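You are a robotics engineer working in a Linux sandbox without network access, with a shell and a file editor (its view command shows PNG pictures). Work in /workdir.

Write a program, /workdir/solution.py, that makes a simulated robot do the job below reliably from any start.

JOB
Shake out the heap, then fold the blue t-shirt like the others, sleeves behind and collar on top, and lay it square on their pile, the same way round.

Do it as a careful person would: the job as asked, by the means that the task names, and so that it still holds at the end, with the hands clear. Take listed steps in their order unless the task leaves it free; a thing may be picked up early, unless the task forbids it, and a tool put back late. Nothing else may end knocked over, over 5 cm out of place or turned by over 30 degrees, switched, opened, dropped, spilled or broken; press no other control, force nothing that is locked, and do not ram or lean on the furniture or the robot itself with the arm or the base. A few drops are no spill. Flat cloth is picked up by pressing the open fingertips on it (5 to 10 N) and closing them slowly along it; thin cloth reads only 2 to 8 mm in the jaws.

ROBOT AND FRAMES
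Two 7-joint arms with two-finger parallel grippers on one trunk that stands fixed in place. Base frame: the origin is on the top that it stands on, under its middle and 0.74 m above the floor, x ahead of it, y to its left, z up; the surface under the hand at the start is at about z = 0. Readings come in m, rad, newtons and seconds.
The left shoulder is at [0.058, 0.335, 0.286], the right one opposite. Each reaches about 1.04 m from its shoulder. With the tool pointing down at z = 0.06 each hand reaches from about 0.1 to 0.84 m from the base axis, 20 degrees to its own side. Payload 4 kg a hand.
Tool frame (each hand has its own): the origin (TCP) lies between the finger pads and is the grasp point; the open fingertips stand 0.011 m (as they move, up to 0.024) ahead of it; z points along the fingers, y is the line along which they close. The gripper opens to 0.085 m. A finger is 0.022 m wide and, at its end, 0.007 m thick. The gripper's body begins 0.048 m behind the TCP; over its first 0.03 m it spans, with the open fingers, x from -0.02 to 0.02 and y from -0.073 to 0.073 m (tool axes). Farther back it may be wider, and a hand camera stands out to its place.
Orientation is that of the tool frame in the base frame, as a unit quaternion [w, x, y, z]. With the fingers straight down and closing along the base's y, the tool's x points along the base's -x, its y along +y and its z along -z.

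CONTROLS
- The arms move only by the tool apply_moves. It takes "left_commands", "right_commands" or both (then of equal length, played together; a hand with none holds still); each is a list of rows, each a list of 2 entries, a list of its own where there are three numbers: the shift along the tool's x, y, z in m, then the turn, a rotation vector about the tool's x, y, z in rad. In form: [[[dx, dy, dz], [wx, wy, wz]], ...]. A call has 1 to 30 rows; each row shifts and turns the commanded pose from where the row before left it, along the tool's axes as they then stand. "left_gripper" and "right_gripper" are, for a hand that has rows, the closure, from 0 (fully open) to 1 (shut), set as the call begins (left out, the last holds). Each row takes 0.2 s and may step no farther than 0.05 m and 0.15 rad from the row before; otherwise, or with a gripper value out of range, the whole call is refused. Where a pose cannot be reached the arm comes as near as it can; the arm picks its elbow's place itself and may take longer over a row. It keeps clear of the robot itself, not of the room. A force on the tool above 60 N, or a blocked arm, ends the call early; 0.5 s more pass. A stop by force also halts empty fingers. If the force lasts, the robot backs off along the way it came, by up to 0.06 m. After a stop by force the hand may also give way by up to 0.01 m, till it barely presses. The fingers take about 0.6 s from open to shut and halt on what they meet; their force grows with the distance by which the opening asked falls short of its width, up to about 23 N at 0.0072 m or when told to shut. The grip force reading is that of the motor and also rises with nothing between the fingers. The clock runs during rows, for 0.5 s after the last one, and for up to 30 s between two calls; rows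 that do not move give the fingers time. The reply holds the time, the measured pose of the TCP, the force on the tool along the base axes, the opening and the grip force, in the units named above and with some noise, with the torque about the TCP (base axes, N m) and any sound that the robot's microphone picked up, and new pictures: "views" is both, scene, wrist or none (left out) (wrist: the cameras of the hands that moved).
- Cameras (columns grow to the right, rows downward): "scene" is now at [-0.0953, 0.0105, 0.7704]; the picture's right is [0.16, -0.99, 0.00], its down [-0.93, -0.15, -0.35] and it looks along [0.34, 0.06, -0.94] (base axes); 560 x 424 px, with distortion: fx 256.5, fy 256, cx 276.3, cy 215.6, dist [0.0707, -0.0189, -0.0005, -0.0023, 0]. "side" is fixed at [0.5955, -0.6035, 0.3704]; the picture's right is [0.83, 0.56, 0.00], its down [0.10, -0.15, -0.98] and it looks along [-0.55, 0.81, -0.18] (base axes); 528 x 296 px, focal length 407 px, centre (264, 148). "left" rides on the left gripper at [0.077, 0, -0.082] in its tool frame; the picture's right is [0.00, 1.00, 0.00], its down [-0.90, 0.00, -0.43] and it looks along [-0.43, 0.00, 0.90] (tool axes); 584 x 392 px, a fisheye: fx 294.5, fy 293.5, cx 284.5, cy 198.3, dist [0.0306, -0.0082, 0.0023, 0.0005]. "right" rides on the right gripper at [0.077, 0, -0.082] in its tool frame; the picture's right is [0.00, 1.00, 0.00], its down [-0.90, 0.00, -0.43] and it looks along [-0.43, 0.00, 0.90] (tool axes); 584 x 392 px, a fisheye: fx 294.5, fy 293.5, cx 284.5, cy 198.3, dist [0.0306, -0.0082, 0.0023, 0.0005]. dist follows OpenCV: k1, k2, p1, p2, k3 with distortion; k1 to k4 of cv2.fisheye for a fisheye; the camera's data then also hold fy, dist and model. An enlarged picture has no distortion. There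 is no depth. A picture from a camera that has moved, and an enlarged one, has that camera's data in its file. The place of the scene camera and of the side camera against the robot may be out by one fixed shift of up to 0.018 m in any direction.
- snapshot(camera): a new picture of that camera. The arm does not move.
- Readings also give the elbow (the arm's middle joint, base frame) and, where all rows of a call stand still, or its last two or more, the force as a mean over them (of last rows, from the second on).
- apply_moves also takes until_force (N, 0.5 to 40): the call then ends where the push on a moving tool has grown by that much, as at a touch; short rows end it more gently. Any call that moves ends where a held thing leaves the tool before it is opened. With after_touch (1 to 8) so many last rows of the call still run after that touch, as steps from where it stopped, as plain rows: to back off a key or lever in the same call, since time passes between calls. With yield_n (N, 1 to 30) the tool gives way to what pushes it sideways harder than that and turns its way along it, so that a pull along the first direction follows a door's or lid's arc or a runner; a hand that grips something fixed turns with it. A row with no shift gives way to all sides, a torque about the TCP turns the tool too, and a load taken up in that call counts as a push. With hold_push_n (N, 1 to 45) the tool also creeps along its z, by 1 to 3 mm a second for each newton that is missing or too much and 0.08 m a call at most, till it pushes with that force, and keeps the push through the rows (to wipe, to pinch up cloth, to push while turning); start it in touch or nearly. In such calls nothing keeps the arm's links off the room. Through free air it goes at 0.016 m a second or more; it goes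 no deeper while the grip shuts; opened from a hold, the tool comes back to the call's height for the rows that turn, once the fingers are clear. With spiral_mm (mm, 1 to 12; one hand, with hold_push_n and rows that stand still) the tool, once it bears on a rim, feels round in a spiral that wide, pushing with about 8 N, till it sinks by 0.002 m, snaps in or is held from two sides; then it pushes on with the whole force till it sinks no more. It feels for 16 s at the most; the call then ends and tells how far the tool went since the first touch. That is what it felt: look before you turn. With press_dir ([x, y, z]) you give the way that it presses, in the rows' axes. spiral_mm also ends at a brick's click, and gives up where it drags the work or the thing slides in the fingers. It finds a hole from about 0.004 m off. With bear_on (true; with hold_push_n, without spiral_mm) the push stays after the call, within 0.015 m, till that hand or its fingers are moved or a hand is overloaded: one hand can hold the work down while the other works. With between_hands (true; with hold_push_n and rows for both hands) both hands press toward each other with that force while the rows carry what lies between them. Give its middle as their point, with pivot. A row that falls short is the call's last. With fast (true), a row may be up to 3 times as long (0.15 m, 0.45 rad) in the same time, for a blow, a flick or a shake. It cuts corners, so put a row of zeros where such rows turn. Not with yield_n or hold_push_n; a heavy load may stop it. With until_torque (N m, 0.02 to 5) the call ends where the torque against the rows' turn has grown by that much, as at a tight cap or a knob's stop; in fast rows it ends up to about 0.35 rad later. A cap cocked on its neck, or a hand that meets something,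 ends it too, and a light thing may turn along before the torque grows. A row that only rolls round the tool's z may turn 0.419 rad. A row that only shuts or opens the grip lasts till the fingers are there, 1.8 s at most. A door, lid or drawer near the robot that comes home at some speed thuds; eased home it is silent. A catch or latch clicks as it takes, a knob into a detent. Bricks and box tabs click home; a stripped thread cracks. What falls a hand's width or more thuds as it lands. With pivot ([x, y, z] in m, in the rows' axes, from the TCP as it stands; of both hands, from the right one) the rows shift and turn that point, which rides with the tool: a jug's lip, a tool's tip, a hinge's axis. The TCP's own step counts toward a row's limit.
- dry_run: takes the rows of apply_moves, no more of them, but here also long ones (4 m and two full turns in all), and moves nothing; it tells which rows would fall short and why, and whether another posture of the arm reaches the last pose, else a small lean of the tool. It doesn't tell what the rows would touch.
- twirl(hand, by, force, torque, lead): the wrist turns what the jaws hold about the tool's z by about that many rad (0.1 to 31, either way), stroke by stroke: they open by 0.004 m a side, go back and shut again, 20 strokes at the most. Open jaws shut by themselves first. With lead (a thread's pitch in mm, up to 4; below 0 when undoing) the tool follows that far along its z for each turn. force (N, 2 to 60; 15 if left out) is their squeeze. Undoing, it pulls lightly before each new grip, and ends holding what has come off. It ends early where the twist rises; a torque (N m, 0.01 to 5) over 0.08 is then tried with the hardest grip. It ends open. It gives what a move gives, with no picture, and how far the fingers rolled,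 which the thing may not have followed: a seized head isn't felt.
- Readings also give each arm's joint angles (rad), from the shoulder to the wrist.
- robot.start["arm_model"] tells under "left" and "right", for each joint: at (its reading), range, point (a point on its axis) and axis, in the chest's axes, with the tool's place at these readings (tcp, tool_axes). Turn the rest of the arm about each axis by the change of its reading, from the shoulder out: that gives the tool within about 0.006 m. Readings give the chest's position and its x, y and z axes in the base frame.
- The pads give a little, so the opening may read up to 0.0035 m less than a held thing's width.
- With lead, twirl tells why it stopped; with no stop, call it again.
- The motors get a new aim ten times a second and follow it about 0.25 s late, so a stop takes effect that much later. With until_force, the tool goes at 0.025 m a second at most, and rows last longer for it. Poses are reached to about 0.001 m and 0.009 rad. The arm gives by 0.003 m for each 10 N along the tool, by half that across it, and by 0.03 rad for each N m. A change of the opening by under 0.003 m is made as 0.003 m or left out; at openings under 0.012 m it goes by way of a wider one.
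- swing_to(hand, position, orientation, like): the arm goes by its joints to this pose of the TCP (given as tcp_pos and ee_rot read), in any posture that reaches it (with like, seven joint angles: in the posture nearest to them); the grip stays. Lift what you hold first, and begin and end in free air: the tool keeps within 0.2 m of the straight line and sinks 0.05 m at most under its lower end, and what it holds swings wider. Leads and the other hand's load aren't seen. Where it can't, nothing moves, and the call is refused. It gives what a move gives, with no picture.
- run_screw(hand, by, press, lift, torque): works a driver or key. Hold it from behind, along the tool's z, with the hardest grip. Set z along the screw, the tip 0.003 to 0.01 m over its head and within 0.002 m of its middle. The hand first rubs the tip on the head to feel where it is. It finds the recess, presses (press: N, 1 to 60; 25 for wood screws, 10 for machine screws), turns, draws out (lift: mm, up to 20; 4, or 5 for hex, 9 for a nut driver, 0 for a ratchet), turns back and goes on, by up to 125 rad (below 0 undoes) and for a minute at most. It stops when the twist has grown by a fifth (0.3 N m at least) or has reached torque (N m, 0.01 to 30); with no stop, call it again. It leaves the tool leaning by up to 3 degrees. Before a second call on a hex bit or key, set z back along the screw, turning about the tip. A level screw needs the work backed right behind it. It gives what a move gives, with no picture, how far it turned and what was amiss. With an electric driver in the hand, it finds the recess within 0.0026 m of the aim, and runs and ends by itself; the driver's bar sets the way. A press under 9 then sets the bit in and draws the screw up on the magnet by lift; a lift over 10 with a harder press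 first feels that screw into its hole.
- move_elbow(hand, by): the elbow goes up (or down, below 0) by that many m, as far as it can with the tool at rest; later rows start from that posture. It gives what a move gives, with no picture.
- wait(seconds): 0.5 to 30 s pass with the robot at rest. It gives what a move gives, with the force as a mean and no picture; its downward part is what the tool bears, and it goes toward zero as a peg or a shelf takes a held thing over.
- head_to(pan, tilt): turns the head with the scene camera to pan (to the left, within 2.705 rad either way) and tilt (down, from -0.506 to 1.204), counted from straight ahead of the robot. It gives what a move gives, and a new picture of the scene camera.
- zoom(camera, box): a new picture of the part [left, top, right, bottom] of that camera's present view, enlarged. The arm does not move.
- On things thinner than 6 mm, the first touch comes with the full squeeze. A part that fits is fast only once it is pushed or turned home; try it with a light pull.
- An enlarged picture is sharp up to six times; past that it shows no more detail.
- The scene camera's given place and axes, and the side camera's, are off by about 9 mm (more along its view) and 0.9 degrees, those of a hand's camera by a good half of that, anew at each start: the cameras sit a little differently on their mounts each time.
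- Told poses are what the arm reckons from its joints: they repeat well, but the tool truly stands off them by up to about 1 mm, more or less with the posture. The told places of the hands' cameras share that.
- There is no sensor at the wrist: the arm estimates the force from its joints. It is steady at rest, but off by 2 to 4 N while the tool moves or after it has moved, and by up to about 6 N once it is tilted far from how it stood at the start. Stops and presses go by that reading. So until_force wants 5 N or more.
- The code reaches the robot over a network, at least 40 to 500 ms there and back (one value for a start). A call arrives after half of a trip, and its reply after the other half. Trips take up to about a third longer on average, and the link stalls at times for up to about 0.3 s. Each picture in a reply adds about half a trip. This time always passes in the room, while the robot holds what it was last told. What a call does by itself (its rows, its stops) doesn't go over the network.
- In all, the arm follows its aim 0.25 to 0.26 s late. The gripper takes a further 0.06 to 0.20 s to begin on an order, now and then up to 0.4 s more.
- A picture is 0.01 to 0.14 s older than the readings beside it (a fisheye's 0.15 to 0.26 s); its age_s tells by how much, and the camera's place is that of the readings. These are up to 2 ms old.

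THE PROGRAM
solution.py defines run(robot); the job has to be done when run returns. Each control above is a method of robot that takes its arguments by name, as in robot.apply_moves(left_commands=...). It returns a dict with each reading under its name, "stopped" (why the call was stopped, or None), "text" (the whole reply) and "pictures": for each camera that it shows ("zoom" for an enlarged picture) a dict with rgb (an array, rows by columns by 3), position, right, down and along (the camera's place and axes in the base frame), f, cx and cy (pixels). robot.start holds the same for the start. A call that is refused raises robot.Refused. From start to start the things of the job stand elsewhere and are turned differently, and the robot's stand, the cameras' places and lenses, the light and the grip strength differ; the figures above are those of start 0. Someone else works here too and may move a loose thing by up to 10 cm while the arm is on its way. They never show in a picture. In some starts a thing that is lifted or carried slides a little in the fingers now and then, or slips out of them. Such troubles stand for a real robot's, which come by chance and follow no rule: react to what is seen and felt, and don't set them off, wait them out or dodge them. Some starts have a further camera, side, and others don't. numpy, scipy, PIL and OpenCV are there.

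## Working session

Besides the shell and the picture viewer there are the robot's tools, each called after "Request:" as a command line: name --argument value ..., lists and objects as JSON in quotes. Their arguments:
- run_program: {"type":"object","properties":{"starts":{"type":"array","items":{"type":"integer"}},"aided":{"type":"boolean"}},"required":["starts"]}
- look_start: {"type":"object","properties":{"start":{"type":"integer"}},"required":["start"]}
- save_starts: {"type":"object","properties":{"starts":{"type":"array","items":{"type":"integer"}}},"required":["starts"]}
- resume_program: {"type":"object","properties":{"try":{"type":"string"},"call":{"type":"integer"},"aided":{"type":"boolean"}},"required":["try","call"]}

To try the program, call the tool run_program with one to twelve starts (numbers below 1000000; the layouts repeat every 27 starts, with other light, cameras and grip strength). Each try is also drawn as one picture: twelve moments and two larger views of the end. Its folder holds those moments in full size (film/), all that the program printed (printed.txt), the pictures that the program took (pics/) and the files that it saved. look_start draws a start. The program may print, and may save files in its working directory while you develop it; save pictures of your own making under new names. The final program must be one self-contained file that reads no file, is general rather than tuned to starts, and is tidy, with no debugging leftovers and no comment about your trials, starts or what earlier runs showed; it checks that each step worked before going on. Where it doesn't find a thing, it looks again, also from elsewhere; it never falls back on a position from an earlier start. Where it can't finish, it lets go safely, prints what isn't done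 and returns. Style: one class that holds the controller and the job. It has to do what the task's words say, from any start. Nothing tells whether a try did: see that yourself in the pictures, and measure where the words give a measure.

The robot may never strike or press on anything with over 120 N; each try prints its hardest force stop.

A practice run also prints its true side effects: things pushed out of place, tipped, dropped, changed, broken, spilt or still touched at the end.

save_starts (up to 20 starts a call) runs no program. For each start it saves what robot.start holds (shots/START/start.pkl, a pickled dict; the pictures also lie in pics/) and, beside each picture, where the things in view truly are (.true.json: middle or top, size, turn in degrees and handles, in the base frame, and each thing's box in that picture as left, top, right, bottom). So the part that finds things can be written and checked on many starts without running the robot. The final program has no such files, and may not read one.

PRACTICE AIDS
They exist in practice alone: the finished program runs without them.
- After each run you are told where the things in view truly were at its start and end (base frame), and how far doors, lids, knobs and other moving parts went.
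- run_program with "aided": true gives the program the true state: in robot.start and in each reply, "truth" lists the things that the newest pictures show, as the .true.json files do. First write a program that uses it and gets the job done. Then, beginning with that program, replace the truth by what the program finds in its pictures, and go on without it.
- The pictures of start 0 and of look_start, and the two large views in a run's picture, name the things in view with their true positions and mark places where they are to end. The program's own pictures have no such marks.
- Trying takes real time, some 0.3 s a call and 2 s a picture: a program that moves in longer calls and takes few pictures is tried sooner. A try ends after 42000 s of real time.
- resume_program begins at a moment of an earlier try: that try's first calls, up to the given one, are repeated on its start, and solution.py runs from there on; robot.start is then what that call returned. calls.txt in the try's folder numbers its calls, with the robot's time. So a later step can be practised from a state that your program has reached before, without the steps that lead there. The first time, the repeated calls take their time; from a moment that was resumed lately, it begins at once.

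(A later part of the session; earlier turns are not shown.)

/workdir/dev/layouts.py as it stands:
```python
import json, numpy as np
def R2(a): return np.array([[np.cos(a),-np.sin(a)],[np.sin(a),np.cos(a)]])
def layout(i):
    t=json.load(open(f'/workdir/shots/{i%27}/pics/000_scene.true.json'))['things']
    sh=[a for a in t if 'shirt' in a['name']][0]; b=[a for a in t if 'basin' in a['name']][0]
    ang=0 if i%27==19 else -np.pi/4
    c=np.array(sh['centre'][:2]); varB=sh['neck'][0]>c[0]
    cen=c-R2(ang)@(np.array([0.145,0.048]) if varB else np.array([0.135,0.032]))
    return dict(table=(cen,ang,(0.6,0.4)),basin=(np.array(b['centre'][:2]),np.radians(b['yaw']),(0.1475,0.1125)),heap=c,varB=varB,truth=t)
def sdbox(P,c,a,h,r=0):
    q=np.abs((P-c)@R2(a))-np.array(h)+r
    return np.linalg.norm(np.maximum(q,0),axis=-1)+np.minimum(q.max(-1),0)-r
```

```bash
cd /workdir/dev && cat src/f_job.py dbg.py x2.py; cat looks.py
```

```text
    # ---- Looking ----

    def turn_head(self, view):
        if view != self.view:
            self.call("head_to", **view)
            self.view = view
        return self.picture("scene")

    def close_ups(self, place, views):
        """Pictures of a place by both hand cameras, from one or two viewpoints each."""
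        routes = {}
        for hand, side in SIDE.items():
            route = [waypoint(place + (0.06, 0.15 * side), 0.21, np.pi, CARRY),
                     waypoint(place + (0.12, 0.17 * side), 0.29, np.pi * (1 + 0.92 * side), CARRY)][:views]
            routes[hand] = [self.parked(hand, route[0]), *route, self.parked(hand, route[-1])]
        plan, pictures = self.plan(routes, []), []
        for index in range(views):
            self.follow(plan, index, index + 1) if index else self.set_out(plan)
            self.call("wait", seconds=0.5)
            pictures += [self.picture(hand) for hand in HANDS]
        self.follow(plan, views, views + 1)
        return pictures

    def survey(self):
        """Finds the table, the pile and the basin, and fits the cameras' mounts."""
        self.park()
        overviews = [self.turn_head(FRONT_VIEW)]
        for pan in (2.0, -2.0, 1.0, -1.0, 2.7):
            self.pile_view = dict(pan=pan, tilt=1.2)
            overviews.append(self.turn_head(self.pile_view))
            self.table = self.find_table(overviews)
            self.pile = self.find_pile(overviews[-1])
            if self.pile:
                break
        else:
            raise Unfinished("the pile of folded shirts is not to be seen")
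        behind = self.enlarged(overviews[-1], lifted(np.vstack([box_corners(box(self.pile.centre, 0, (0.2, 0.2))), (0.1, 0)]), 0))
        front = self.turn_head(FRONT_VIEW)
        ahead = self.enlarged(front, lifted(np.array([[0.08, 0.3], [0.08, -0.3], [0.5, 0.42], [0.5, -0.42], [0.8, 0]]), 0))
        self.basin = self.find_basin(front, np.array([0.55, 0.0]), 0.25)[1]
        heap = self.find_shirt([front], 0.04)
        self.calibrate([ahead, behind], self.close_ups(heap.points.mean(0) if heap else np.array([0.25, 0.0]), 2))
        self.table, self.pile = self.find_table(overviews), self.find_pile(behind) or self.pile

    def look(self, view=FRONT_VIEW, height=0.003):
        """The shirt as it lies now. A heap's foot hides behind its top, so the hands look at it as well."""
        for _ in range(3):
            overview = self.turn_head(view)
            shirt = self.find_shirt([overview], height)
            if shirt is None:
                continue
            pictures = [self.enlarged(overview, lifted(box_corners(box(
                (shirt.rim.min(0) + shirt.rim.max(0)) / 2, 0, np.ptp(shirt.rim, axis=0) / 2 + 0.02)), height))]
            if shirt.share < 0.35 and view is FRONT_VIEW and self.heaped:
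                pictures += self.close_ups(shirt.points.mean(0), 1)
                if self.has_moved(self.blue, overview, self.picture("scene")):
                    continue
            shirt = self.find_shirt(pictures, height)
            if shirt:
                shirt.overview, shirt.picture = overview, pictures[0]
                return shirt
        raise Unfinished("the blue shirt is not to be seen")

    # ---- The job ----

    def slide_basin(self, way, plan):
        last = len(plan.keys) - 1
        self.set_out(plan, gap=0.05)
        self.follow(plan, 1, 2, step=0.03)
        self.move({hand: [] for hand in plan.hands}, rest=1, gap=0)
        if not self.holding(plan.hands):
            raise Setback("the basin's wall was not caught")
        self.follow(plan, 2, last - 2, step=0.03)
        self.basin = way[-1]
        self.follow(plan, last - 2, last, gap=0.035, rest=3)

    def make_room(self):
        """Slides the basin along the table's edge, out of the way."""
        front = self.picture("scene")
        self.basin = self.find_basin(front, np.array([0.55, 0.0]), 0.25)[1]
        heap = self.find_shirt([front], 0.04)
        for way in self.basin_ways(heap.rim):
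            plan = self.basin_plan(way, [box(heap.points.mean(0), 0, (0.08, 0.08), 0.115)])
            if plan and plan.cost < 15:
                self.slide_basin(way, plan)
                self.basin_way = way
                break
        angles = np.radians(np.arange(-172.5, 180, 15))
        self.flat_spots = self.spots(OUTLINE, angles, self.basin)
        half = np.array([[-0.02, 0.23], [0.04, 0.23], [0.1, 0.16], [0.31, 0.155]])
        self.rough_spots = self.spots(np.vstack([half, half[::-1] * (1, -1)]), angles[np.abs(np.sin(angles)) < 0.8], self.basin)
        self.middle = np.mean([place + SHIRT_LENGTH / 2 * unit(angle) for _, place, angle in self.flat_spots[:6]], 0)

    def restore_basin(self):
        way = [self.basin, *self.basin_way[-2::-1]]
        self.slide_basin(way, self.basin_plan(way, []))


import os, sys, time, pickle


class Dev(ShirtFolder):
    def __init__(self, robot):
        super().__init__(robot)
        self.st = int(os.environ.get('ST') or os.getcwd().split('start')[-1].split('_')[0])
        self.n, self.t0, self.truth = 0, time.time(), robot.start.get('truth') or []
        self.logf = open(os.environ.get('LOG', 'log.txt'), 'w'); self.k = 0; self.out = os.environ.get('OUT', '')

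    def log(self, *a):
        print(*a, file=self.logf, flush=True)

    def thing(self, word):
        return next((t for t in self.truth if word in t['name']), None)

    def call(self, control, **kw):
        t = time.time(); self.n += 1
        try:
            out = super().call(control, **kw)
        except self.robot.Refused as e:
            self.log(self.n, control, 'REFUSED', e); raise
        rows = max([len(v) for k, v in kw.items() if k.endswith('commands')] or [0])
        who = '<'.join([f.name for f in __import__('traceback').extract_stack()[-2::-1] if f.name not in ('move', 'travel', 'call')][:3])
        self.log('%d %s[%s] %s clock %s real %.0f/%.0f %s' % (self.n, control, rows or '', who, out.get('clock'), time.time() - t, time.time() - self.t0, 'STOP ' + out['stopped'] if out.get('stopped') else ''))
        if 'left_tcp_pos' in out and control in ('apply_moves', 'swing_to'):
            for h in HANDS:
                if h + '_commands' in kw or kw.get('hand') == h:
                    w = self.here(h)
                    self.log('    ', h[0], 'tip', w[:3].round(4).tolist(), 'yaw/lean', w[3:6].round(2).tolist(), 'F', out[h + '_force'], 'gap', out[h + '_finger_gap'], out[h + '_finger_force'], np.round(out[h + '_joint angles'], 1).tolist())
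        for l in out['text'].split('\n'):
            if not l.startswith(('clock', 'left_', 'right_', 'chest', 'head pan', 'left joints', 'right joints', 'taken')) and 'cy of its own' not in l and l != out.get('stopped'): self.log('     |', l)
        if out.get('truth'):
            self.truth = [t for t in self.truth if t['name'] not in [u['name'] for u in out['truth']]] + out['truth']
            t = self.thing('blue t')
            line = str((t['own_corners'], t['neck'], t['lies_open'], t['top_z'])) if t else ''
            if line != getattr(self, 'tline', ''): self.log('     T', line)
            self.tline = line
        return out

    def plans(self, *a, **k):
        t = time.time(); found = super().plans(*a, **k)
        self.log('  PLANS', [round(float(p.cost)) for p in found[:5]], 'of', len(found), '%.1fs' % (time.time() - t))
        return found

    def follow(self, plan, first, last, **options):
        who = sys._getframe(1).f_code.co_name
        if first == 0: self.log('  PLAN cost %.0f' % plan.cost)
        if who in ('fold', 'stack', 'lay_out') and 'views' not in options: options['views'] = 'both'
        if who == 'fold':
            self.picture('left'); self.picture('right'); super().follow(plan, first, first + 2, **options); first += 2
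        if who == 'stack' and first == 3: self.picture('left')
        if who == 'stack' and options.get('step') == 0.025: super().follow(plan, first, first + 1, **options); first += 1
        reply = super().follow(plan, first, last, **options)
        miss = max(length(self.pose(h)[0] - a.tcp[plan.keys[last]]) for h, a in plan.arms.items())
        if miss > 0.005: self.log('  MISS %.3f' % miss)
        return reply

    def look(self, *a, **k):
        shirt = super().look(*a, **k); self.k += 1
        self.log('  LOOK', self.k, 'share %.2f' % shirt.share, 'printed', shirt.printed, self.thing('blue t'))
        pickle.dump(dict(picture=shirt.picture, overview=shirt.overview, rim=shirt.rim, mount=self.mount, table=self.table, pile=self.pile, basin=self.basin, truth=self.truth, n=self.n), open(self.out + 'look%02d.pkl' % self.k, 'wb'))
        return shirt

    def save(self):
        pickle.dump({k: v for k, v in vars(self).items() if k not in ('robot', 'logf', 'state', 'truth')}, open(self.out + 'self.pkl', 'wb'))


def run(robot):
    f = Dev(robot)
    try:
        trial(f, robot)
    except Exception as e:
        import traceback; f.log(traceback.format_exc()); print('ERR', repr(e)[:150], traceback.extract_tb(e.__traceback__)[-1].lineno)
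    print('real', round(time.time() - f.t0), 'clock', f.state['clock'])


VARIANTS = [
    dict(HEAP_INSET=0.016, HEM_ALONG=True, HEM_GAP=0.03, SIDE_GAP=0.03, END_GAP=0.04, PACKET_INSET=0.02, PACKET_GAP=0.05),
    dict(HEAP_INSET=0.016, HEM_ALONG=False, HEM_GAP=0.03, SIDE_GAP=0.022, END_GAP=0.03, PACKET_INSET=0.015, PACKET_GAP=0.04, SHAKE=[(0.02, 0, -0.08), (0, 0, 0.02)]),
    dict(HEAP_INSET=0.013, HEM_ALONG=True, HEM_GAP=0.024, SIDE_GAP=0.04, END_GAP=0.04, PACKET_INSET=0.03, PACKET_GAP=0.07, DRAG=0.07),
    dict(HEAP_INSET=0.013, HEM_ALONG=False, HEM_GAP=0.024, SIDE_GAP=0.03, END_GAP=0.05, SWEEP=0.25, PACKET_INSET=0.025, PACKET_GAP=0.04, DRAG=0.07),
    dict(HEAP_INSET=0.02, HEM_ALONG=True, HEM_GAP=0.04, SIDE_GAP=0.03, END_GAP=0.03, LEAN=0.3, PACKET_INSET=0.005, PACKET_GAP=0.05, PACKET_SWEEP=0.02, SHAKE=[(0.02, 0, -0.08), (0, 0, 0.02)]),
    dict(HEAP_INSET=0.02, HEM_ALONG=False, HEM_GAP=0.04, SIDE_GAP=0.024, END_GAP=0.04, LEAN=0.65, PACKET_INSET=0.012, PACKET_GAP=0.03, PACKET_SWEEP=0.01)]
ORDER = [28, 31, 32, 43, 46, 51]


def trial(f, robot):
    V = VARIANTS[ORDER.index(f.st) if f.st in ORDER else f.st % 6]; vars(f).update(V); f.log(V)
    f.survey(); f.log('table', f.table, 'pile', f.pile, 'mount', f.mount)
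    f.make_room(); f.log('basin', f.basin, f.thing('basin'), 'middle', f.middle, 'spots', [(round(r, 3), p.round(2).tolist(), round(np.degrees(a))) for r, p, a in f.flat_spots])
    f.save()
    story, ends, hems = [], 0, 0
    try:
        for attempt in range(5):
            try:
                shirt = f.look(); misfit, frame = f.fit_outline(shirt, 0.16); L = local(frame, shirt.rim)[:, 0].max()
                f.log('  STATE misfit %.4f L %.3f' % (misfit, L), frame); story.append('%.2f/%.0f' % (shirt.share, 1000 * misfit))
                if misfit < 0.008 and L > 0.38 and not shirt.printed and shirt.share > 0.85: break
                if attempt == 4: return
                if misfit < 0.009: story.append('hem'); f.shake_by_hem(shirt, frame)
                else: story.append('ends'); ends += 1; f.shake_by_ends(shirt, [0, 0.7, -0.7, 0, 1][ends - 1])
            except Setback as e:
                story.append(str(e)[:30]); f.log('  SETBACK', e); f.park()
        else:
            return
        f.heaped = False
        def refit(shirt, frame):
            s, t = local(frame, shirt.points).T
            top = s > s.max() - 0.04; frame.angle += t[top].mean() / 0.4
            return frame
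        frame = refit(shirt, frame)
        for step in ('a', 'b', 'hem', 'stack'):
            for again in range(2):
                try:
                    if step == 'hem':
                        sq = f.squared(shirt, frame.angle); f.log('  STRIP', sq); story.append('strip %s' % (2 * sq.half).round(3))
                        frame = box(placed(sq, (-sq.half[0], 0)), sq.angle, (0, 0)); f.fold_hem(shirt, frame)
                    elif step == 'stack':
                        sq = f.squared(shirt, frame.angle); f.log('  PACKET', sq); story.append('packet %s' % (2 * sq.half).round(3))
                        f.stack(shirt, sq)
                    else:
                        f.fold_side(shirt, frame, 1 if step == 'a' else -1)
                    break
                except Setback as e:
                    story.append(step + ':' + str(e)[:30]); f.log('  SETBACK', e); f.park(); shirt = f.look()
            if step != 'stack': shirt = f.look(height=0.004 if step != 'hem' else 0.01)
        shirt = f.look(f.pile_view, 0.05); sq = f.squared(shirt, f.pile.angle)
        story.append('on pile %s off %s turn %.2f' % ((2 * sq.half).round(3), local(f.pile, sq.centre).round(3), sq.angle - f.pile.angle))
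    finally:
        print(story); f.log(story)
        f.park(); f.restore_basin()
from load import *
def sheet(run,sts,out='/tmp/a.png',sel=None,cell=0.002,half=0.27):
    rows=[]
    for st in sts:
        f=folder(st); ims=[]
        N=sorted(glob.glob(f'/workdir/runs/{run}_start{st}/look*.pkl'))
        for n in (N if sel is None else N[sel]):
            d=pickle.load(open(n,'rb')); f.mount=d['mount']; c=(d['rim'].min(0)+d['rim'].max(0))/2
            col,s,pl=f.top_view(d['picture'],box(c,0,(half,half)),cell,0.05 if c[0]<0.05 else 0.004); im=show(col*s[...,None]+128*~s[...,None])
            cv2.putText(im,f'{st}/{n[-6:-4]}',(3,14),0,0.5,(0,0,255),1); ims.append(im)
        rows.append(np.hstack(ims))
    w=max(r.shape[1] for r in rows); cv2.imwrite(out,np.vstack([np.pad(r,((0,0),(0,w-r.shape[1]),(0,0))) for r in rows]))
if __name__=='__main__':
    sheet(sys.argv[1],[int(a) for a in sys.argv[2].split(',')],sel=eval(sys.argv[3]) if len(sys.argv)>3 else None,cell=float(sys.argv[4]) if len(sys.argv)>4 else 0.002,half=float(sys.argv[5]) if len(sys.argv)>5 else 0.27)
```

```bash
cd /workdir/dev && cat src/c_see.py src/d_room.py; cat load.py
```

```text
    # ---- Pictures ----

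    def picture(self, camera, around=None):
        """A new picture, enlarged to what shows the points around, if any are given."""
        picture = dict(self.call("snapshot", camera=camera)["pictures"][camera], camera=camera)
        return picture if around is None else self.enlarged(picture, around)

    def enlarged(self, picture, around):
        pixels = self.project(picture, np.asarray(around, float))
        size = np.array(picture["rgb"].shape[1::-1])
        half = np.minimum((np.ptp(pixels, axis=0) / size).max(), 1) * size / 2
        middle = np.clip((pixels.min(0) + pixels.max(0)) / 2, half, size - half)
        reply = self.call("zoom", camera=picture["camera"], box=np.r_[middle - half, middle + half].astype(int).tolist())
        return dict(reply["pictures"]["zoom"], camera=picture["camera"])

    def in_camera(self, picture, points, mount):
        """Points in a camera's true axes. Its mount's error is a turn, an offset, and a shift against the robot."""
        turn, offset, shift = mount[picture["camera"]].reshape(3, 3)
        axes = np.array([picture["right"], picture["down"], picture["along"]])
        return ((points - picture["position"] - shift) @ axes.T - offset) @ Rotation.from_rotvec(turn).as_matrix()

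    def project(self, picture, points):
        x, y, z = np.moveaxis(self.in_camera(picture, points, self.mount), -1, 0)
        k = picture.get("dist", np.zeros(5))
        if picture.get("model") == "fisheye":
            angle = np.arctan2(np.hypot(x, y), z)
            scale = angle * np.polyval([*k[3::-1], 1], angle ** 2) / np.maximum(np.hypot(x, y), 1e-9)
            x, y, seen = x * scale, y * scale, angle < 1.2
        else:
            x, y = x / np.maximum(z, 1e-3), y / np.maximum(z, 1e-3)
            r2 = x * x + y * y
            scale, seen = np.polyval([k[4], k[1], k[0], 1], r2), r2 < 2.5
            x, y = (x * scale + 2 * k[2] * x * y + k[3] * (r2 + 2 * x * x),
                    y * scale + 2 * k[3] * x * y + k[2] * (r2 + 2 * y * y))
        pixels = np.stack([picture["f"] * x + picture["cx"], picture.get("fy", picture["f"]) * y + picture["cy"]], -1)
        return np.where(seen[..., None], pixels, -1e3)

    def sample(self, picture, points):
        """The colours that a picture shows at a grid of points, and where it shows them at all."""
        pixels = self.project(picture, points).astype(np.float32)
        colours = cv2.remap(picture["rgb"].astype(np.float32), pixels, None, cv2.INTER_LINEAR, borderMode=cv2.BORDER_REPLICATE)
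        return colours, np.all((pixels >= 0) & (pixels <= np.array(picture["rgb"].shape[1::-1]) - 1), -1)

    def top_view(self, picture, area, cell, height=0.0):
        """A picture laid on a level rectangle: its colours, where they are valid, and each cell's place."""
        steps = [np.arange(-half, half + cell / 2, cell) for half in area.half]
        places = area.centre + turned(np.stack(np.meshgrid(*steps), -1), area.angle)
        return *self.sample(picture, lifted(places, height)), places

    @staticmethod
    def blue(colours):
        red, green, blue = np.moveaxis(colours, -1, 0)
        return (blue > 1.35 * red + 8) & (green > 1.25 * red + 4)

    @staticmethod
    def yellow(colours):
        red, green, blue = np.moveaxis(colours, -1, 0)
        return (green > 1.55 * blue + 8) & (green > 0.72 * red) & (red > 60)

    @staticmethod
    def blob(mask):
        """The largest patch of a mask with its holes filled."""
        mask = cv2.morphologyEx(mask.astype(np.uint8), cv2.MORPH_OPEN, np.ones((3, 3), np.uint8))
        contours = cv2.findContours(mask, cv2.RETR_EXTERNAL, cv2.CHAIN_APPROX_NONE)[0]
        largest = sorted(contours, key=cv2.contourArea)[-1:]
        return cv2.drawContours(np.zeros_like(mask), largest, -1, 1, cv2.FILLED) > 0

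    # ---- Calibration: the table's grain must fall on the same places in all pictures ----

    def grain(self, picture, area, cell):
        colours, seen, places = self.top_view(picture, area, cell)
        light = np.log(colours.mean(-1) + 5)
        plain = seen & ~self.blue(colours) & ~self.yellow(colours) & (box_distance(self.table, places) < -0.01)
        plain &= np.abs(light - np.median(light[plain])) < 0.4
        plain &= (self.clearance(places, []) > 0.01) & (box_distance(self.basin, places) > 0.04)
        detail = cv2.GaussianBlur(light, (0, 0), 1.0) - cv2.GaussianBlur(light, (0, 0), 4.0)
        return np.clip(detail, -0.03, 0.03), cv2.erode(plain.astype(np.uint8), np.ones((11, 11), np.uint8)) > 0, places

    @staticmethod
    def matches(first, second, search, size=40):
        """Patches of one grain map found again in another: both places, and how sharply each way is told."""
        (detail, plain, places), (other, other_plain, _) = first, second
        cell, found, sums = length(places[0, 1] - places[0, 0]), [], []
        for row, column in itertools.product(*(range(search, n - size - search, size // 2) for n in detail.shape)):
            patch = np.s_[row:row + size, column:column + size]
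            if plain[patch].all() and other_plain[patch].all():
                window = other[row - search:row + size + search, column - search:column + size + search]
                sums.append(cv2.matchTemplate(window, detail[patch], cv2.TM_CCOEFF_NORMED))
                _, peak, _, (x, y) = cv2.minMaxLoc(sums[-1])
                if peak < 0.5 or not (0 < x < 2 * search and 0 < y < 2 * search):
                    continue
                slope = np.array(np.gradient(sums[-1][y - 1:y + 2, x - 1:x + 2]))[::-1, 1, 1]
                near = sums[-1][y - 1:y + 2, x - 1:x + 2]
                mixed = (near[0, 2] + near[2, 0] - near[0, 0] - near[2, 2]) / 4
                curve = np.array([[2 * peak - near[1, 0] - near[1, 2], mixed], [mixed, 2 * peak - near[0, 1] - near[2, 1]]])
                if np.linalg.eigvalsh(curve)[0] > 0.003:
                    shift = np.array([x, y]) - search + np.clip(np.linalg.solve(curve, slope), -1, 1)
                    place = places[patch].mean((0, 1))
                    found.append((place, place + shift * cell, np.linalg.cholesky(curve).T))
        return found

    def on_table(self, picture, places, mount):
        """Where what was put at these places comes to lie under other mounts."""
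        rays = self.in_camera(picture, lifted(places, 0), self.mount)
        frame = self.in_camera(picture, np.vstack([np.zeros(3), np.eye(3)]), mount)
        back = np.linalg.inv(frame[1:] - frame[0])
        eye, rays = -frame[0] @ back, rays @ back
        return eye[:2] - rays[:, :2] * eye[2] / rays[:, 2:]

    def calibrate(self, overviews, close_ups):
        """Fits the cameras' mounts; returns how many patches of grain agree with the fit."""
        area, cell = box((0.15, 0), 0, (0.6, 0.6)), 0.002
        spread = {camera: np.repeat([0.009, 0.006, 0.008] if camera == "scene" else [0.005, 0.003, 1e-5], 3)
                  for camera in self.mount}
        pictures = overviews + close_ups

        def mounts(values):
            return {camera: part * spread[camera] for camera, part in zip(spread, values.reshape(-1, 9))}

        def misfits(values):
            return np.concatenate([np.zeros((0, 2))] + [np.einsum("nij,nj->ni", sharpness, self.on_table(
                one, here, mounts(values)) - self.on_table(other, there, mounts(values))) / (0.2 * cell)
                for one, other, here, there, sharpness in pairs])

        def residuals(values, tolerance):
            misfit = misfits(values)
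            size = length(misfit)[:, None] / tolerance + 1e-9
            return np.r_[values, (misfit * np.sqrt(np.log1p(size ** 2)) / size).ravel()]

        values = np.zeros(9 * len(spread))
        for search, tolerances in ((24, (8, 3, 1.5)), (8, (2, 1))):
            maps, pairs = [self.grain(picture, area, cell) for picture in pictures], []
            for i, j in itertools.combinations(range(len(pictures)), 2):
                found = self.matches(maps[i], maps[j], search)
                if found:
                    pairs.append((pictures[i], pictures[j], *map(np.array, zip(*found))))
            for tolerance in tolerances:
                values = least_squares(residuals, values, args=(tolerance,), max_nfev=12).x
            agreeing = int((length(misfits(values)) < 1.5).sum())
            self.mount = mounts(values)
        return agreeing

    # ---- Finding the table, the basin and the pile ----

    @staticmethod
    def best_rectangle(score, places, seed, angles):
        """The rectangle round the seed that holds the greatest sum of a score map."""
        cell, side = length(places[0, 1] - places[0, 0]), max(score.shape)
        centre = (seed - places[0, 0]) / cell
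        best = (-np.inf,)
        for angle in angles:
            basis = turned(np.eye(2), angle).T
            upright = cv2.warpAffine(score.astype(np.float32), np.c_[basis, centre - basis.sum(1) * (side - 0.5)],
                                     (2 * side, 2 * side), flags=cv2.INTER_LINEAR | cv2.WARP_INVERSE_MAP)
            sums = cv2.integral(upright - 1e-3)
            low, high = np.full(2, side - 12), np.full(2, side + 12)
            for axis in (0, 1) * 3:
                table = sums if axis == 0 else sums.T
                run = table[high[1 - axis]] - table[low[1 - axis]]
                low[axis], high[axis] = run[:side].argmin(), side + run[side:].argmax()
                total = run[high[axis]] - run[low[axis]]
            if total > best[0]:
                best = (total, box(seed + turned((low + high) / 2 - side, angle) * cell, angle, (high - low) / 2 * cell))
        return best[1]

    def fit_rectangle(self, score, places, seed):
        rough = self.best_rectangle(score, places, seed, np.radians(np.arange(0, 90, 5)))
        return self.best_rectangle(score, places, seed, rough.angle + np.radians(np.arange(-4, 4.1, 0.5)))

    def find_table(self, pictures):
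        """The table top is the rectangle that is coloured like the ground round the robot's middle."""
        total = count = 0
        for picture in pictures:
            colours, seen, places = self.top_view(picture, box((0.1, 0), 0, (0.9, 0.9)), 0.006)
            shade = np.log(cv2.GaussianBlur(colours, (0, 0), 1.0) + 5)
            shade -= np.median(shade[seen & (length(places - (0.08, 0.03)) < 0.25)], 0)
            light = shade.mean(-1)
            unlike = np.hypot(np.minimum(light, 0) / 0.33, length(shade - light[..., None]) / 0.14)
            cloth = self.blue(colours) | self.yellow(colours)
            total, count = total + np.clip(2 - 2 * unlike, -1, 0.7) * (seen & ~cloth), count + seen
        return self.fit_rectangle(total / np.maximum(count, 1), places, np.array([0.15, 0.0]))

    def find_basin(self, picture, near, radius):
        """The basin's rim is four straight edges at its height. Returns how clear they are, and the basin."""
        def search(centre, reach, cell, angles):
            best, (long, short) = (-np.inf,), np.round((BASIN_HALF - 0.002) / cell).astype(int)
            colours, seen, places = self.top_view(picture, box(centre, 0, (reach + 0.2,) * 2), cell, BASIN_HEIGHT)
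            light, middle = np.log(colours.mean(-1) + 20), (len(seen) - 1) / 2
            free = seen & (box_distance(self.table, places) < 0.12) & ~self.blue(colours) & ~self.yellow(colours)
            layers = np.dstack([cv2.GaussianBlur(light, (0, 0), 0.8), free, light - np.median(light[free])])
            for angle in angles:
                warp = cv2.getRotationMatrix2D((middle, middle), np.degrees(angle), 1)
                light, free, pale = np.moveaxis(cv2.warpAffine(layers.astype(np.float32), warp, seen.shape), -1, 0)
                score = 0
                for axis, offset, run in ((1, long, short), (0, short, long)):
                    edge = np.abs(np.gradient(light, axis=axis)) - np.abs(np.gradient(light, axis=1 - axis))
                    edge = np.clip(edge, 0, 0.05) * free * (pale > -0.5)
                    edge = cv2.blur(edge, (int(1.7 * run) | 1, 3) if axis == 0 else (3, int(1.7 * run) | 1))
                    score = score + sum(np.log(np.roll(edge, sense * offset, axis) + 1e-3) for sense in (-1, 1))
                inside = np.abs(np.arange(len(seen)) - middle) * cell <= reach
                row, column = np.unravel_index(np.where(np.outer(inside, inside), score, -np.inf).argmax(), seen.shape)
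                if score[row, column] > best[0]:
                    best = (score[row, column], places.mean((0, 1)) + turned([column - middle, row - middle], angle) * cell, angle)
            return best

        _, centre, angle = search(near, radius, 0.004, np.radians(np.arange(0, 180, 3)))
        score, centre, angle = search(centre, 0.015, 0.002, angle + np.radians(np.arange(-3, 3.1, 0.5)))
        return np.exp(score / 4), box(centre, angle, BASIN_HALF, BASIN_HEIGHT)

    def find_pile(self, picture):
        """The pile's top as a rectangle whose angle points to its collar, or None."""
        colours, seen, places = self.top_view(picture, box((0, 0.1), 0, (0.7, 0.7)), 0.005, PILE_HEIGHT)
        top = self.blob(self.yellow(colours) & seen & (box_distance(self.table, places) < 0.01))
        if not 0.02 < top.sum() * 0.005 ** 2 < 0.07:
            return None
        seed = places[top].mean(0)
        colours, seen, places = self.top_view(picture, box(seed, 0, (0.18, 0.18)), 0.0015, PILE_HEIGHT)
        pile = self.fit_rectangle(2.0 * self.blob(self.yellow(colours) & seen) - 1, places, seed)
        if pile.half[1] > pile.half[0]:
            pile = box(pile.centre, pile.angle + np.pi / 2, pile.half[::-1])
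        light = np.log(self.top_view(picture, box(pile.centre, pile.angle, pile.half - (0.01, 0.03)), 0.001, PILE_HEIGHT)[0].mean(-1) + 5)
        seams = np.abs(cv2.GaussianBlur(light, (0, 0), 2) - cv2.GaussianBlur(light, (0, 0), 6)).mean(0)
        collar = pile.angle + np.pi * (seams[:32].mean() > seams[-32:].mean())
        return box(pile.centre + COLLAR_RISE / 2 * unit(collar), wrap(collar), pile.half + (COLLAR_RISE / 2, 0), PILE_HEIGHT)

    # ---- Finding the shirt ----

    def find_shirt(self, pictures, height=0.003):
        """The ground that the shirt covers in all of the pictures at once, or None."""
        covered, found, printed = True, False, False
        for picture in pictures:
            colours, seen, places = self.top_view(picture, box(self.table.centre, 0, (0.78, 0.78)), CELL, height)
            yellow = self.yellow(colours) & (box_distance(self.pile, places) > 0.05) & (box_distance(self.table, places) < 0)
            cloth = self.blob((self.blue(colours) | yellow) & seen & (box_distance(self.table, places) < 0.05))
            covered, found = covered & (cloth | ~seen | (colours.mean(-1) < 45)), found | cloth
            printed |= (self.yellow(colours) & cloth).sum() * CELL ** 2 > 2e-4
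        mask = self.blob(covered & found).astype(np.uint8)
        if mask.sum() * CELL ** 2 < 0.04 * SHIRT_AREA:
            return None
        columns, rows = cv2.findContours(mask, cv2.RETR_EXTERNAL, cv2.CHAIN_APPROX_NONE)[0][0][:, 0].T
        outside, inside = (cv2.distanceTransform(part, cv2.DIST_L2, cv2.DIST_MASK_PRECISE) for part in (1 - mask, mask))
        return SimpleNamespace(
            mask=mask, places=places, points=places[mask > 0], rim=places[rows, columns], printed=printed,
            share=mask.sum() * CELL ** 2 / SHIRT_AREA, distance=(outside - inside + mask - 0.5) * CELL)

    @staticmethod
    def outside(shirt, points):
        """How far plane points lie outside the shirt, negative on it."""
        return map_coordinates(shirt.distance, np.moveaxis(points - shirt.places[0, 0], -1, 0)[::-1] / CELL, order=1, mode="nearest")

    def fit_outline(self, shirt, up_to):
        """Fits the outline from the hem up to that length. Returns the misfit, and the hem's middle facing the collar."""
        edge = along_edges(OUTLINE, 90)
        edge = edge[edge[:, 0] <= up_to]
        inner = edge * 0.8 + (0.03, 0)

        def misfit(pose):
            on_edge, within = (self.outside(shirt, pose[..., None, :2] + turned(part, pose[..., 2:])) for part in (edge, inner))
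            return np.minimum(np.abs(on_edge), 0.02).mean(-1) + np.clip(within, 0, 0.02).mean(-1)

        rim = shirt.rim[::3]
        one, other = (rim[i] for i in np.nonzero(np.abs(length(rim[:, None] - rim) - HEM_WIDTH + 0.01) < 0.025))
        guesses = np.vstack([np.c_[(one + other) / 2, bearing(other - one) + np.pi / 2], np.zeros(3)])
        best = guesses[misfit(guesses).argmin()]
        fit = minimize(misfit, best, method="Nelder-Mead", options=dict(
            initial_simplex=best + np.vstack([np.zeros(3), np.diag([0.01, 0.01, 0.05])]), xatol=3e-4, fatol=1e-5))
        return fit.fun, box(fit.x[:2], fit.x[2], (0, 0))

    def has_moved(self, colour, before, after):
        """Whether a colour shows in new places; an arm can only hide it."""
        old, new = (colour(picture["rgb"].astype(np.float32)) for picture in (before, after))
        thing = self.blob(old)
        new &= after["rgb"].max(-1) > 0.6 * np.median(before["rgb"][thing].max(-1))
        new &= cv2.dilate(thing.astype(np.uint8), np.ones((41, 41), np.uint8)) > 0
        new &= cv2.dilate((old | thing).astype(np.uint8), np.ones((5, 5), np.uint8)) == 0
        return self.blob(new).sum() > 25

    # ---- Room on the table ----

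    def clearance(self, points, things):
        """How far plane points lie from the robot's feet and from the things."""
        gaps = [length(points - self.shoulder[hand][:2]) - 0.05 for hand in HANDS]
        gaps += [box_distance(thing, points) for thing in (box((0, 0), 0, (0.09, 0.05)), self.pile, *things)]
        return np.min(gaps, 0)

    def spots(self, outline, angles, basin):
        """For each angle the best place for a garment of this outline, as (room round it, place, angle), best first."""
        rim = along_edges(outline, 36)
        grid = np.mgrid[0.1:0.7:0.02, -0.4:0.4:0.02].reshape(2, -1).T
        grid = grid[box_distance(self.table, grid) < -0.12]
        found = []
        for angle in angles:
            offset = turned(rim.mean(0), angle)
            points = grid[:, None] + turned(rim, angle) - offset
            reach = np.array([length(points - self.shoulder[hand][:2]) for hand in HANDS])
            room = np.minimum(self.clearance(points, [basin]), -box_distance(self.table, points)).min(1)
            ease = np.minimum(reach.min((0, 2)) - 0.13, 0.5 * (0.85 - reach.max((0, 2))))
            merit = np.minimum(room, ease) + 0.1 * (room + ease)
            merit[np.minimum(self.clearance(grid, []), box_distance(basin, grid)) < 0.1] = -1
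            best = merit.argmax()
            found.append((min(room[best], ease[best]), grid[best] - offset, angle))
        return sorted(found, key=lambda spot: -spot[0])

    def room_with(self, basin):
        return np.mean([spot[0] for spot in self.spots(OUTLINE, np.radians(np.arange(0, 360, 30)), basin)[:6]])

    def basin_ways(self, heap):
        """Ways to slide the basin along an edge of the table, those that leave most room for the shirt first."""
        def free(basin):
            rim = along_edges(box_corners(basin), 60)
            return self.clearance(rim, []).min() > 0.025 and box_distance(basin, heap).min() > 0.01

        ways = []
        start = turned(self.basin.centre - self.table.centre, -self.table.angle)
        limit = self.table.half - 0.075
        square = self.basin.angle + wrap(4 * (self.table.angle - self.basin.angle)) / 4
        for axis, sense, turn in itertools.product((0, 1), (-1, 1), (0, -np.pi / 2, np.pi / 2)):
            if limit[axis] - sense * start[axis] > 0.2:
                continue
            lane, forward = start.copy(), -np.sign(start[1 - axis]) * np.eye(2)[1 - axis]
            lane[axis] = sense * limit[axis]
            way, best = [self.basin], None
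            for run in np.arange(0.03, 0.62, 0.03):
                place = lane + run * forward
                basin = box(self.table.centre + turned(place, self.table.angle), square + turn, BASIN_HALF, BASIN_HEIGHT)
                if np.any(np.abs(place) > limit + 1e-6) or not free(basin):
                    break
                way = way[:2] + [basin]
                best = way if run > 0.1 else None
            if best:
                ways.append((self.room_with(best[-1]) - 0.005 * abs(turn), best))
        return [way for _, way in sorted(ways, key=lambda entry: -entry[0])]

    def basin_plan(self, way, things):
        """The easiest plan for sliding the basin through these poses by the middle of one of its walls."""
        choices = []
        for hand, wall in itertools.product(HANDS, range(4)):
            outward = [basin.angle + wall * np.pi / 2 for basin in way]
            grips = [(basin.centre + (BASIN_HALF[wall % 2] - 0.005) * unit(angle), angle + np.pi / 2)
                     for basin, angle in zip(way, outward)]
            if all(0.2 < length(place - self.shoulder[hand][:2]) < 0.75 for place, _ in grips):
                above = [waypoint(place, BASIN_HEIGHT + 0.05, yaw, FIXED) for place, yaw in (grips[0], grips[-1])]
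                held = [waypoint(place, BASIN_HEIGHT - 0.024, yaw, FIXED) for place, yaw in grips]
                choices.append({hand: [above[0], *held, above[1]]})
        return next(iter(self.plans(choices, things)), None)
import sys,time,pickle,json,os; sys.path.insert(0,'/workdir/dev')
PARTS=[n for n in ('a_head','b_motion','c_see','d_room','e_cloth','f_job') if os.path.exists('/workdir/dev/src/'+n+'.py')]
SRC=''.join(open('/workdir/dev/src/'+n+'.py').read() for n in PARTS)
exec(compile(SRC,'sol','exec'))
from layouts import layout
def pic(path,cam=None):
    p=json.load(open(path+'.json')); p['rgb']=cv2.imread(path+'.png')[:,:,::-1].copy(); p['camera']=cam or {'zoom':'scene'}.get(path.split('_')[-1],path.split('_')[-1]); return p
def folder(st=1):
    class R: start=pickle.load(open(f'/workdir/shots/{st%27}/start.pkl','rb'))
    return ShirtFolder(R)
def show(im): return np.clip(np.transpose(im,(1,0,2))[::-1,::-1,::-1],0,255).astype(np.uint8).copy()
import glob,ast
def pics(run):
    return [n[:-4] for n in sorted(glob.glob(f'/workdir/runs/{run}/pics/*.png')) if not os.path.basename(n).startswith('000')]
def survey7(st):
    N=pics(f'007_start{st}'); Z=[n for n in N if n.endswith('zoom')]; S=[n for n in N if n.endswith('scene')]; W=[n for n in N if n.endswith(('left','right'))]
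    before=lambda z: [s for s in S if s<z][-1]
    PT=[ast.literal_eval(l[3:]) for l in open(f'/workdir/runs/007_start{st}/log.txt') if l.startswith('PT')][-1]
    B=[ast.literal_eval(l[2:]) for l in open(f'/workdir/runs/007_start{st}/log.txt') if l.startswith('B ')]
    return SimpleNamespace(front=pic(before(Z[0])),zf=pic(Z[0]),back=pic(before(Z[1])),zb=pic(Z[1]),wr=[pic(w) for w in W[:4]],aside=pic(before(Z[2])),za=pic(Z[2]),hover=[pic(W[4]),pic(W[-1])],pw=pic(W[5]),PT=PT,Ba=B[3])
```

```bash
cd /workdir/runs/008_start28 && ls pics | grep png | tr '\n' ' '; grep -n "stack" log.txt | head -30; grep -n -A60 "PACKET " log.txt | cut -c1-220 | tail -90
```

```text
000_left.png 000_right.png 000_scene.png 000_side.png 006_scene.png 007_scene.png 008_scene.png 009_scene.png 010_zoom.png 011_scene.png 012_scene.png 013_zoom.png 021_left.png 022_right.png 026_left.png 027_right.png 029_scene.png 039_scene.png 040_zoom.png 047_left.png 048_right.png 051_scene.png 055_scene.png 065_left.png 065_right.png 065_scene.png 069_scene.png 070_zoom.png 074_scene.png 083_scene.png 084_left.png 084_right.png 084_scene.png 087_scene.png 088_zoom.png 091_scene.png 096_left.png 097_right.png 098_left.png 098_right.png 098_scene.png 099_left.png 099_right.png 099_scene.png 102_scene.png 103_zoom.png 106_scene.png 111_left.png 112_right.png 113_left.png 113_right.png 113_scene.png 114_left.png 114_right.png 114_scene.png 117_scene.png 118_zoom.png 122_scene.png 127_left.png 128_right.png 129_left.png 129_right.png 129_scene.png 130_left.png 130_right.png 130_scene.png 133_scene.png 134_zoom.png 136_scene.png 141_left.png 142_left.png 142_scene.png 143_left.png 143_scene.png 144_scene.png 145_scene.png 146_left.png 146_scene.png 147_left.png 147_scene.png 148_left.png 148_scene.png 149_left.png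 149_scene.png 154_scene.png 155_zoom.png 338:121 apply_moves[3] pinch<stack<trial clock 304.9 real 32/3125 
341:122 apply_moves[1] pinch<stack<trial clock 307.4 real 93/3218 
344:123 snapshot[] picture<follow<stack clock None real 3/3221 
345:124 apply_moves[12] follow<follow<stack clock 311.2 real 98/3319 
348:125 apply_moves[26] follow<follow<stack clock 317.8 real 182/3501 
351:126 head_to[] turn_head<stack<trial clock 320.2 real 57/3559 
353:127 snapshot[] picture<turn_head<stack clock None real 3/3562 
355:128 apply_moves[3] follow<follow<stack clock 321.8 real 48/3609 
358:129 apply_moves[11] follow<follow<stack clock 324.6 real 93/3702 
361:130 apply_moves[6] follow<follow<stack clock 326.6 real 60/3763 
364:131 apply_moves[6] follow<follow<stack clock 328.4 real 12/3775 
366:132 apply_moves[30] stack<trial<run clock 335.2 real 19/3794 
368:133 apply_moves[1] stack<trial<run clock 336.7 real 4/3798 
370:134 apply_moves[2] park<stack<trial clock 337.7 real 3/3801 
372:135 swing_to[] swing<park<stack clock 341.7 real 11/3812 
326:  PACKET namespace(centre=array([0.44564962, 0.04237189]), angle=np.float64(0.9407306345307126), half=array([0.1035, 0.0945]), height=0.0)
327-  PLANS [10, 23, 41, 51] of 4 0.8s
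328-117 swing_to[] swing<set_out<pinch clock 296.7 real 12/3053 
329-     l tip [0.1698, 0.5801, 0.2796] yaw/lean [4.47, 0.0, 0.0] F [-1.4, 0.1, 0.1] gap 0.02 0.0 [-1.2, -0.1, -0.0, 1.9, -0.0, 1.3, -0.2]
330-  PLAN cost 10
331-118 apply_moves[18] follow<follow<set_out clock 301.6 real 17/3070 
332-     l tip [0.4008, -0.0227, 0.1493] yaw/lean [2.52, -0.0, -0.01] F [-1.5, 0.6, 0.8] gap 0.05 0.1 [0.3, 0.7, -0.9, 1.5, 0.6, 1.2, -0.7]
333-119 apply_moves[3] follow<follow<pinch clock 302.8 real 4/3074 
334-     l tip [0.3954, -0.0255, 0.046] yaw/lean [2.51, 0.01, 0.0] F [-1.2, 0.0, 0.0] gap 0.05 0.1 [0.3, 0.9, -0.8, 1.7, 0.7, 0.9, -0.8]
335-120 apply_moves[2] follow<follow<pinch clock 303.7 real 19/3093 
336-     l tip [0.3967, -0.025, 0.0143] yaw/lean [2.51, -0.0, 0.0] F [-1.4, 0.6, 1.1] gap 0.05 0.0 [0.4, 0.9, -0.8, 1.7, 0.8, 0.9, -0.8]
337-     T ([[0.565, 0.092, 0.006], [0.432, 0.175, 0.026], [0.405, 0.068, 0.01], [0.456, -0.01, 0.012]], [0.499, 0.11, 0.002], 0.26, 0.055)
338-121 apply_moves[3] pinch<stack<trial clock 304.9 real 32/3125 
339-     l tip [0.3971, -0.0258, 0.0091] yaw/lean [2.51, -0.0, 0.0] F [-1.5, -0.1, 2.1] gap 0.05 0.6 [0.4, 0.9, -0.7, 1.7, 0.8, 0.9, -0.8]
340-     T ([[0.565, 0.092, 0.006], [0.432, 0.174, 0.027], [0.405, 0.068, 0.009], [0.456, -0.01, 0.011]], [0.499, 0.11, 0.002], 0.26, 0.055)
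341-122 apply_moves[1] pinch<stack<trial clock 307.4 real 93/3218 
342-     l tip [0.3976, -0.0254, 0.0066] yaw/lean [2.51, -0.01, 0.0] F [-0.6, 1.4, 7.4] gap 0.0048 39.8 [0.4, 0.9, -0.7, 1.7, 0.8, 0.9, -0.8]
343-     T ([[0.557, 0.087, 0.005], [0.434, 0.163, 0.033], [0.402, 0.065, 0.009], [0.453, -0.015, 0.011]], [0.497, 0.106, 0.002], 0.25, 0.047)
344-123 snapshot[] picture<follow<stack clock None real 3/3221 
345-124 apply_moves[12] follow<follow<stack clock 311.2 real 98/3319 
346-     l tip [0.4454, 0.0409, 0.2829] yaw/lean [2.51, 0.01, -0.0] F [-1.3, -0.2, -0.7] gap 0.0044 39.8 [0.1, 0.6, -1.0, 1.3, 0.5, 1.5, -0.4]
347-     T ([[0.513, 0.036, 0.094], [0.481, 0.089, 0.084], [0.418, 0.082, 0.048], [0.475, 0.024, 0.231]], [0.446, 0.032, 0.083], 0.14, 0.309)
348-125 apply_moves[26] follow<follow<stack clock 317.8 real 182/3501 
349-     l tip [-0.0354, 0.54, 0.2655] yaw/lean [5.47, -0.17, -0.16] F [-1.2, -0.4, -0.9] gap 0.0044 39.6 [-2.0, -0.2, 0.3, 2.1, -0.2, 1.2, 0.0]
350-     T ([[-0.086, 0.551, 0.067], [-0.065, 0.509, 0.058], [-0.01, 0.506, 0.025], [-0.055, 0.565, 0.207]], [-0.022, 0.55, 0.065], 0.13, 0.287)
351-126 head_to[] turn_head<stack<trial clock 320.2 real 57/3559 
352-     T ([[-0.085, 0.552, 0.067], [-0.065, 0.51, 0.057], [-0.009, 0.505, 0.025], [-0.055, 0.565, 0.207]], [-0.02, 0.549, 0.065], 0.13, 0.286)
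353-127 snapshot[] picture<turn_head<stack clock None real 3/3562 
354-     T ([[-0.084, 0.553, 0.067], [-0.065, 0.511, 0.057], [-0.009, 0.505, 0.025], [-0.054, 0.565, 0.207]], [-0.019, 0.55, 0.065], 0.13, 0.286)
355-128 apply_moves[3] follow<follow<stack clock 321.8 real 48/3609 
356-     l tip [-0.0571, 0.5186, 0.2179] yaw/lean [5.47, -0.21, -0.17] F [-0.4, -0.3, 0.1] gap 0.0044 40.2 [-2.0, -0.1, 0.4, 2.2, -0.2, 1.1, 0.3]
357-     T ([[-0.09, 0.543, 0.043], [-0.072, 0.506, 0.043], [-0.021, 0.509, 0.005], [-0.073, 0.546, 0.159]], [-0.038, 0.535, 0.018], 0.13, 0.238)
358-129 apply_moves[11] follow<follow<stack clock 324.6 real 93/3702 
359-     l tip [-0.1873, 0.3938, 0.0617] yaw/lean [5.47, -0.31, -0.01] F [0.1, 1.0, 1.3] gap 0.0044 39.5 [-2.5, 0.6, 0.6, 2.2, -0.4, 0.9, 1.1]
360-     T ([[-0.116, 0.526, 0.049], [-0.094, 0.485, 0.049], [-0.009, 0.505, 0.014], [-0.171, 0.45, 0.062]], [-0.055, 0.529, 0.043], 0.24, 0.094)
361-130 apply_moves[6] follow<follow<stack clock 326.6 real 60/3763 
362-     l tip [-0.2222, 0.3628, 0.0755] yaw/lean [5.47, -0.26, 0.09] F [-0.5, 0.9, 0.3] gap 0.0304 0.0 [-2.5, 0.6, 0.7, 2.1, -0.3, 0.9, 1.1]
363-     T ([[-0.116, 0.526, 0.047], [-0.094, 0.486, 0.048], [-0.01, 0.506, 0.013], [-0.17, 0.453, 0.063]], [-0.055, 0.529, 0.043], 0.25, 0.095)
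364-131 apply_moves[6] follow<follow<stack clock 328.4 real 12/3775 
365-     l tip [-0.1264, 0.4508, 0.1995] yaw/lean [5.48, -0.09, 0.02] F [-0.3, -0.2, 0.8] gap 0.0304 0.1 [-1.9, -0.1, 0.7, 2.2, 0.0, 1.1, 0.2]
366-132 apply_moves[30] stack<trial<run clock 335.2 real 19/3794 
367-     l tip [0.4366, 0.0311, 0.2393] yaw/lean [2.51, -0.0, -0.01] F [-0.6, 1.7, 0.9] gap 0.0304 0.0 [0.2, 0.6, -0.9, 1.4, 0.5, 1.4, -0.4]
368-133 apply_moves[1] stack<trial<run clock 336.7 real 4/3798 
369-     l tip [0.4306, 0.0219, 0.1948] yaw/lean [2.51, -0.0, -0.01] F [-1.1, 0.2, 0.0] gap 0.0304 0.1 [0.2, 0.6, -0.8, 1.5, 0.5, 1.2, -0.5]
370-134 apply_moves[2] park<stack<trial clock 337.7 real 3/3801 
371-     l tip [0.4305, 0.0221, 0.1945] yaw/lean [2.51, 0.0, -0.01] F [-1.0, 0.2, 0.0] gap 0.0304 0.1 [0.2, 0.6, -0.8, 1.5, 0.5, 1.2, -0.5]
372-135 swing_to[] swing<park<stack clock 341.7 real 11/3812 
373-     l tip [0.1698, 0.58, 0.2807] yaw/lean [4.36, -0.0, -0.01] F [0.7, -0.4, 1.3] gap 0.0304 0.0 [-1.1, -0.1, 0.1, 1.9, 0.0, 1.3, -0.1]
374-136 snapshot[] picture<turn_head<look clock None real 1/3813 
375-137 zoom[] enlarged<look<look clock None real 2/3815 
376-  LOOK 7 share 0.26 printed True {'name': 'blue t-shirt', 'centre': [-0.12, 0.453, 0.06], 'corners': [[0.037, 0.463, 0.032], [-0.091, 0.572, 0.043], [-0.251, 0.45, 0.067], [-0.15, 0.358, 0.062]], 'top_z': 0.095, 'own
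377-['0.19/22', 'ends', '0.62/4', 'hem', '1.01/4', 'strip [0.435 0.177]', 'packet [0.207 0.189]', 'on pile [0.228 0.174] off [ 0.019 -0.007] turn -0.09']
378-  PLANS [0, 0, 2, 134, 135] of 8 0.8s
379-138 swing_to[] swing<set_out<slide_basin clock 349.5 real 18/3834 
380-     r tip [0.1706, -0.58, 0.2804] yaw/lean [2.28, -0.0, 0.0] F [1.0, 0.5, -1.0] gap 0.0196 0.0 [-1.1, -0.1, 0.1, 1.9, 0.0, 1.3, 0.3]
381-  PLAN cost 0
382-139 apply_moves[4] follow<follow<set_out clock 350.8 real 3/3837 
383-     r tip [0.1845, -0.5696, 0.1339] yaw/lean [2.36, 0.01, -0.0] F [0.9, 0.9, -1.0] gap 0.0508 0.0 [-1.0, 0.1, 0.1, 2.3, -0.0, 0.7, 0.3]
384-140 apply_moves[3] follow<follow<slide_basin clock 352.0 real 3/3840 
385-     r tip [0.1863, -0.5713, 0.061] yaw/lean [2.36, -0.0, -0.0] F [1.1, 1.3, -0.9] gap 0.0504 0.1 [-1.1, 0.3, 0.0, 2.4, -0.0, 0.4, 0.3]
386-141 apply_moves[1] slide_basin<restore_basin<trial clock 353.3 real 4/3844 
```

```bash
cd /workdir/dev && cat > sheet.py <<'E'
import sys,cv2,numpy as np,glob
def sheet(paths,out='/tmp/a.png',cols=3,w=520):
    ims=[]
    for p in paths:
        im=cv2.imread(p); im=cv2.resize(im,(w,int(w*0.72)),interpolation=cv2.INTER_AREA); cv2.putText(im,p.split('/')[-3][-7:]+'/'+p.split('/')[-1][:-4],(3,14),0,0.5,(0,0,255),1); ims.append(im)
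    while len(ims)%cols: ims.append(ims[0]*0)
    cv2.imwrite(out,np.vstack([np.hstack(ims[i:i+cols]) for i in range(0,len(ims),cols)]))
if __name__=='__main__':
    run=sys.argv[1]; sheet([f'/workdir/runs/{run}/pics/{n}.png' for n in sys.argv[2].split(',')],cols=int(sys.argv[3]) if len(sys.argv)>3 else 3,w=int(sys.argv[4]) if len(sys.argv)>4 else 520)
E
python3 sheet.py 008_start28 134_zoom,141_left,142_left,142_scene,145_scene,146_scene,147_scene,149_left,155_zoom; ls /workdir/runs/008_start28/film /workdir/runs/008_start28 /workdir/runs | head -80
```

```text
/workdir/runs:
003_start1
004_start0
004_start13
004_start16
004_start19
004_start2
004_start24
004_start25
004_start3
004_start5
004_start6
004_start7
004_start9
005_start1
005_start100
005_start19
005_start4
005_start46
005_start73
007_start127
007_start27
007_start33
007_start34
007_start36
007_start52
008_start28
008_start31
008_start32
008_start43
008_start46
008_start51

/workdir/runs/008_start28:
calls.txt
film
film.png
log.txt
look01.pkl
look02.pkl
look03.pkl
look04.pkl
look05.pkl
look06.pkl
look07.pkl
pics
printed.txt
self.pkl
solution.py

/workdir/runs/008_start28/film:
00_0s.png
01_16s.png
02_59s.png
03_96s.png
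04_133s.png
05_183s.png
06_240s.png
07_283s.png
08_318s.png
09_322s.png
10_328s.png
11_364s.png
```

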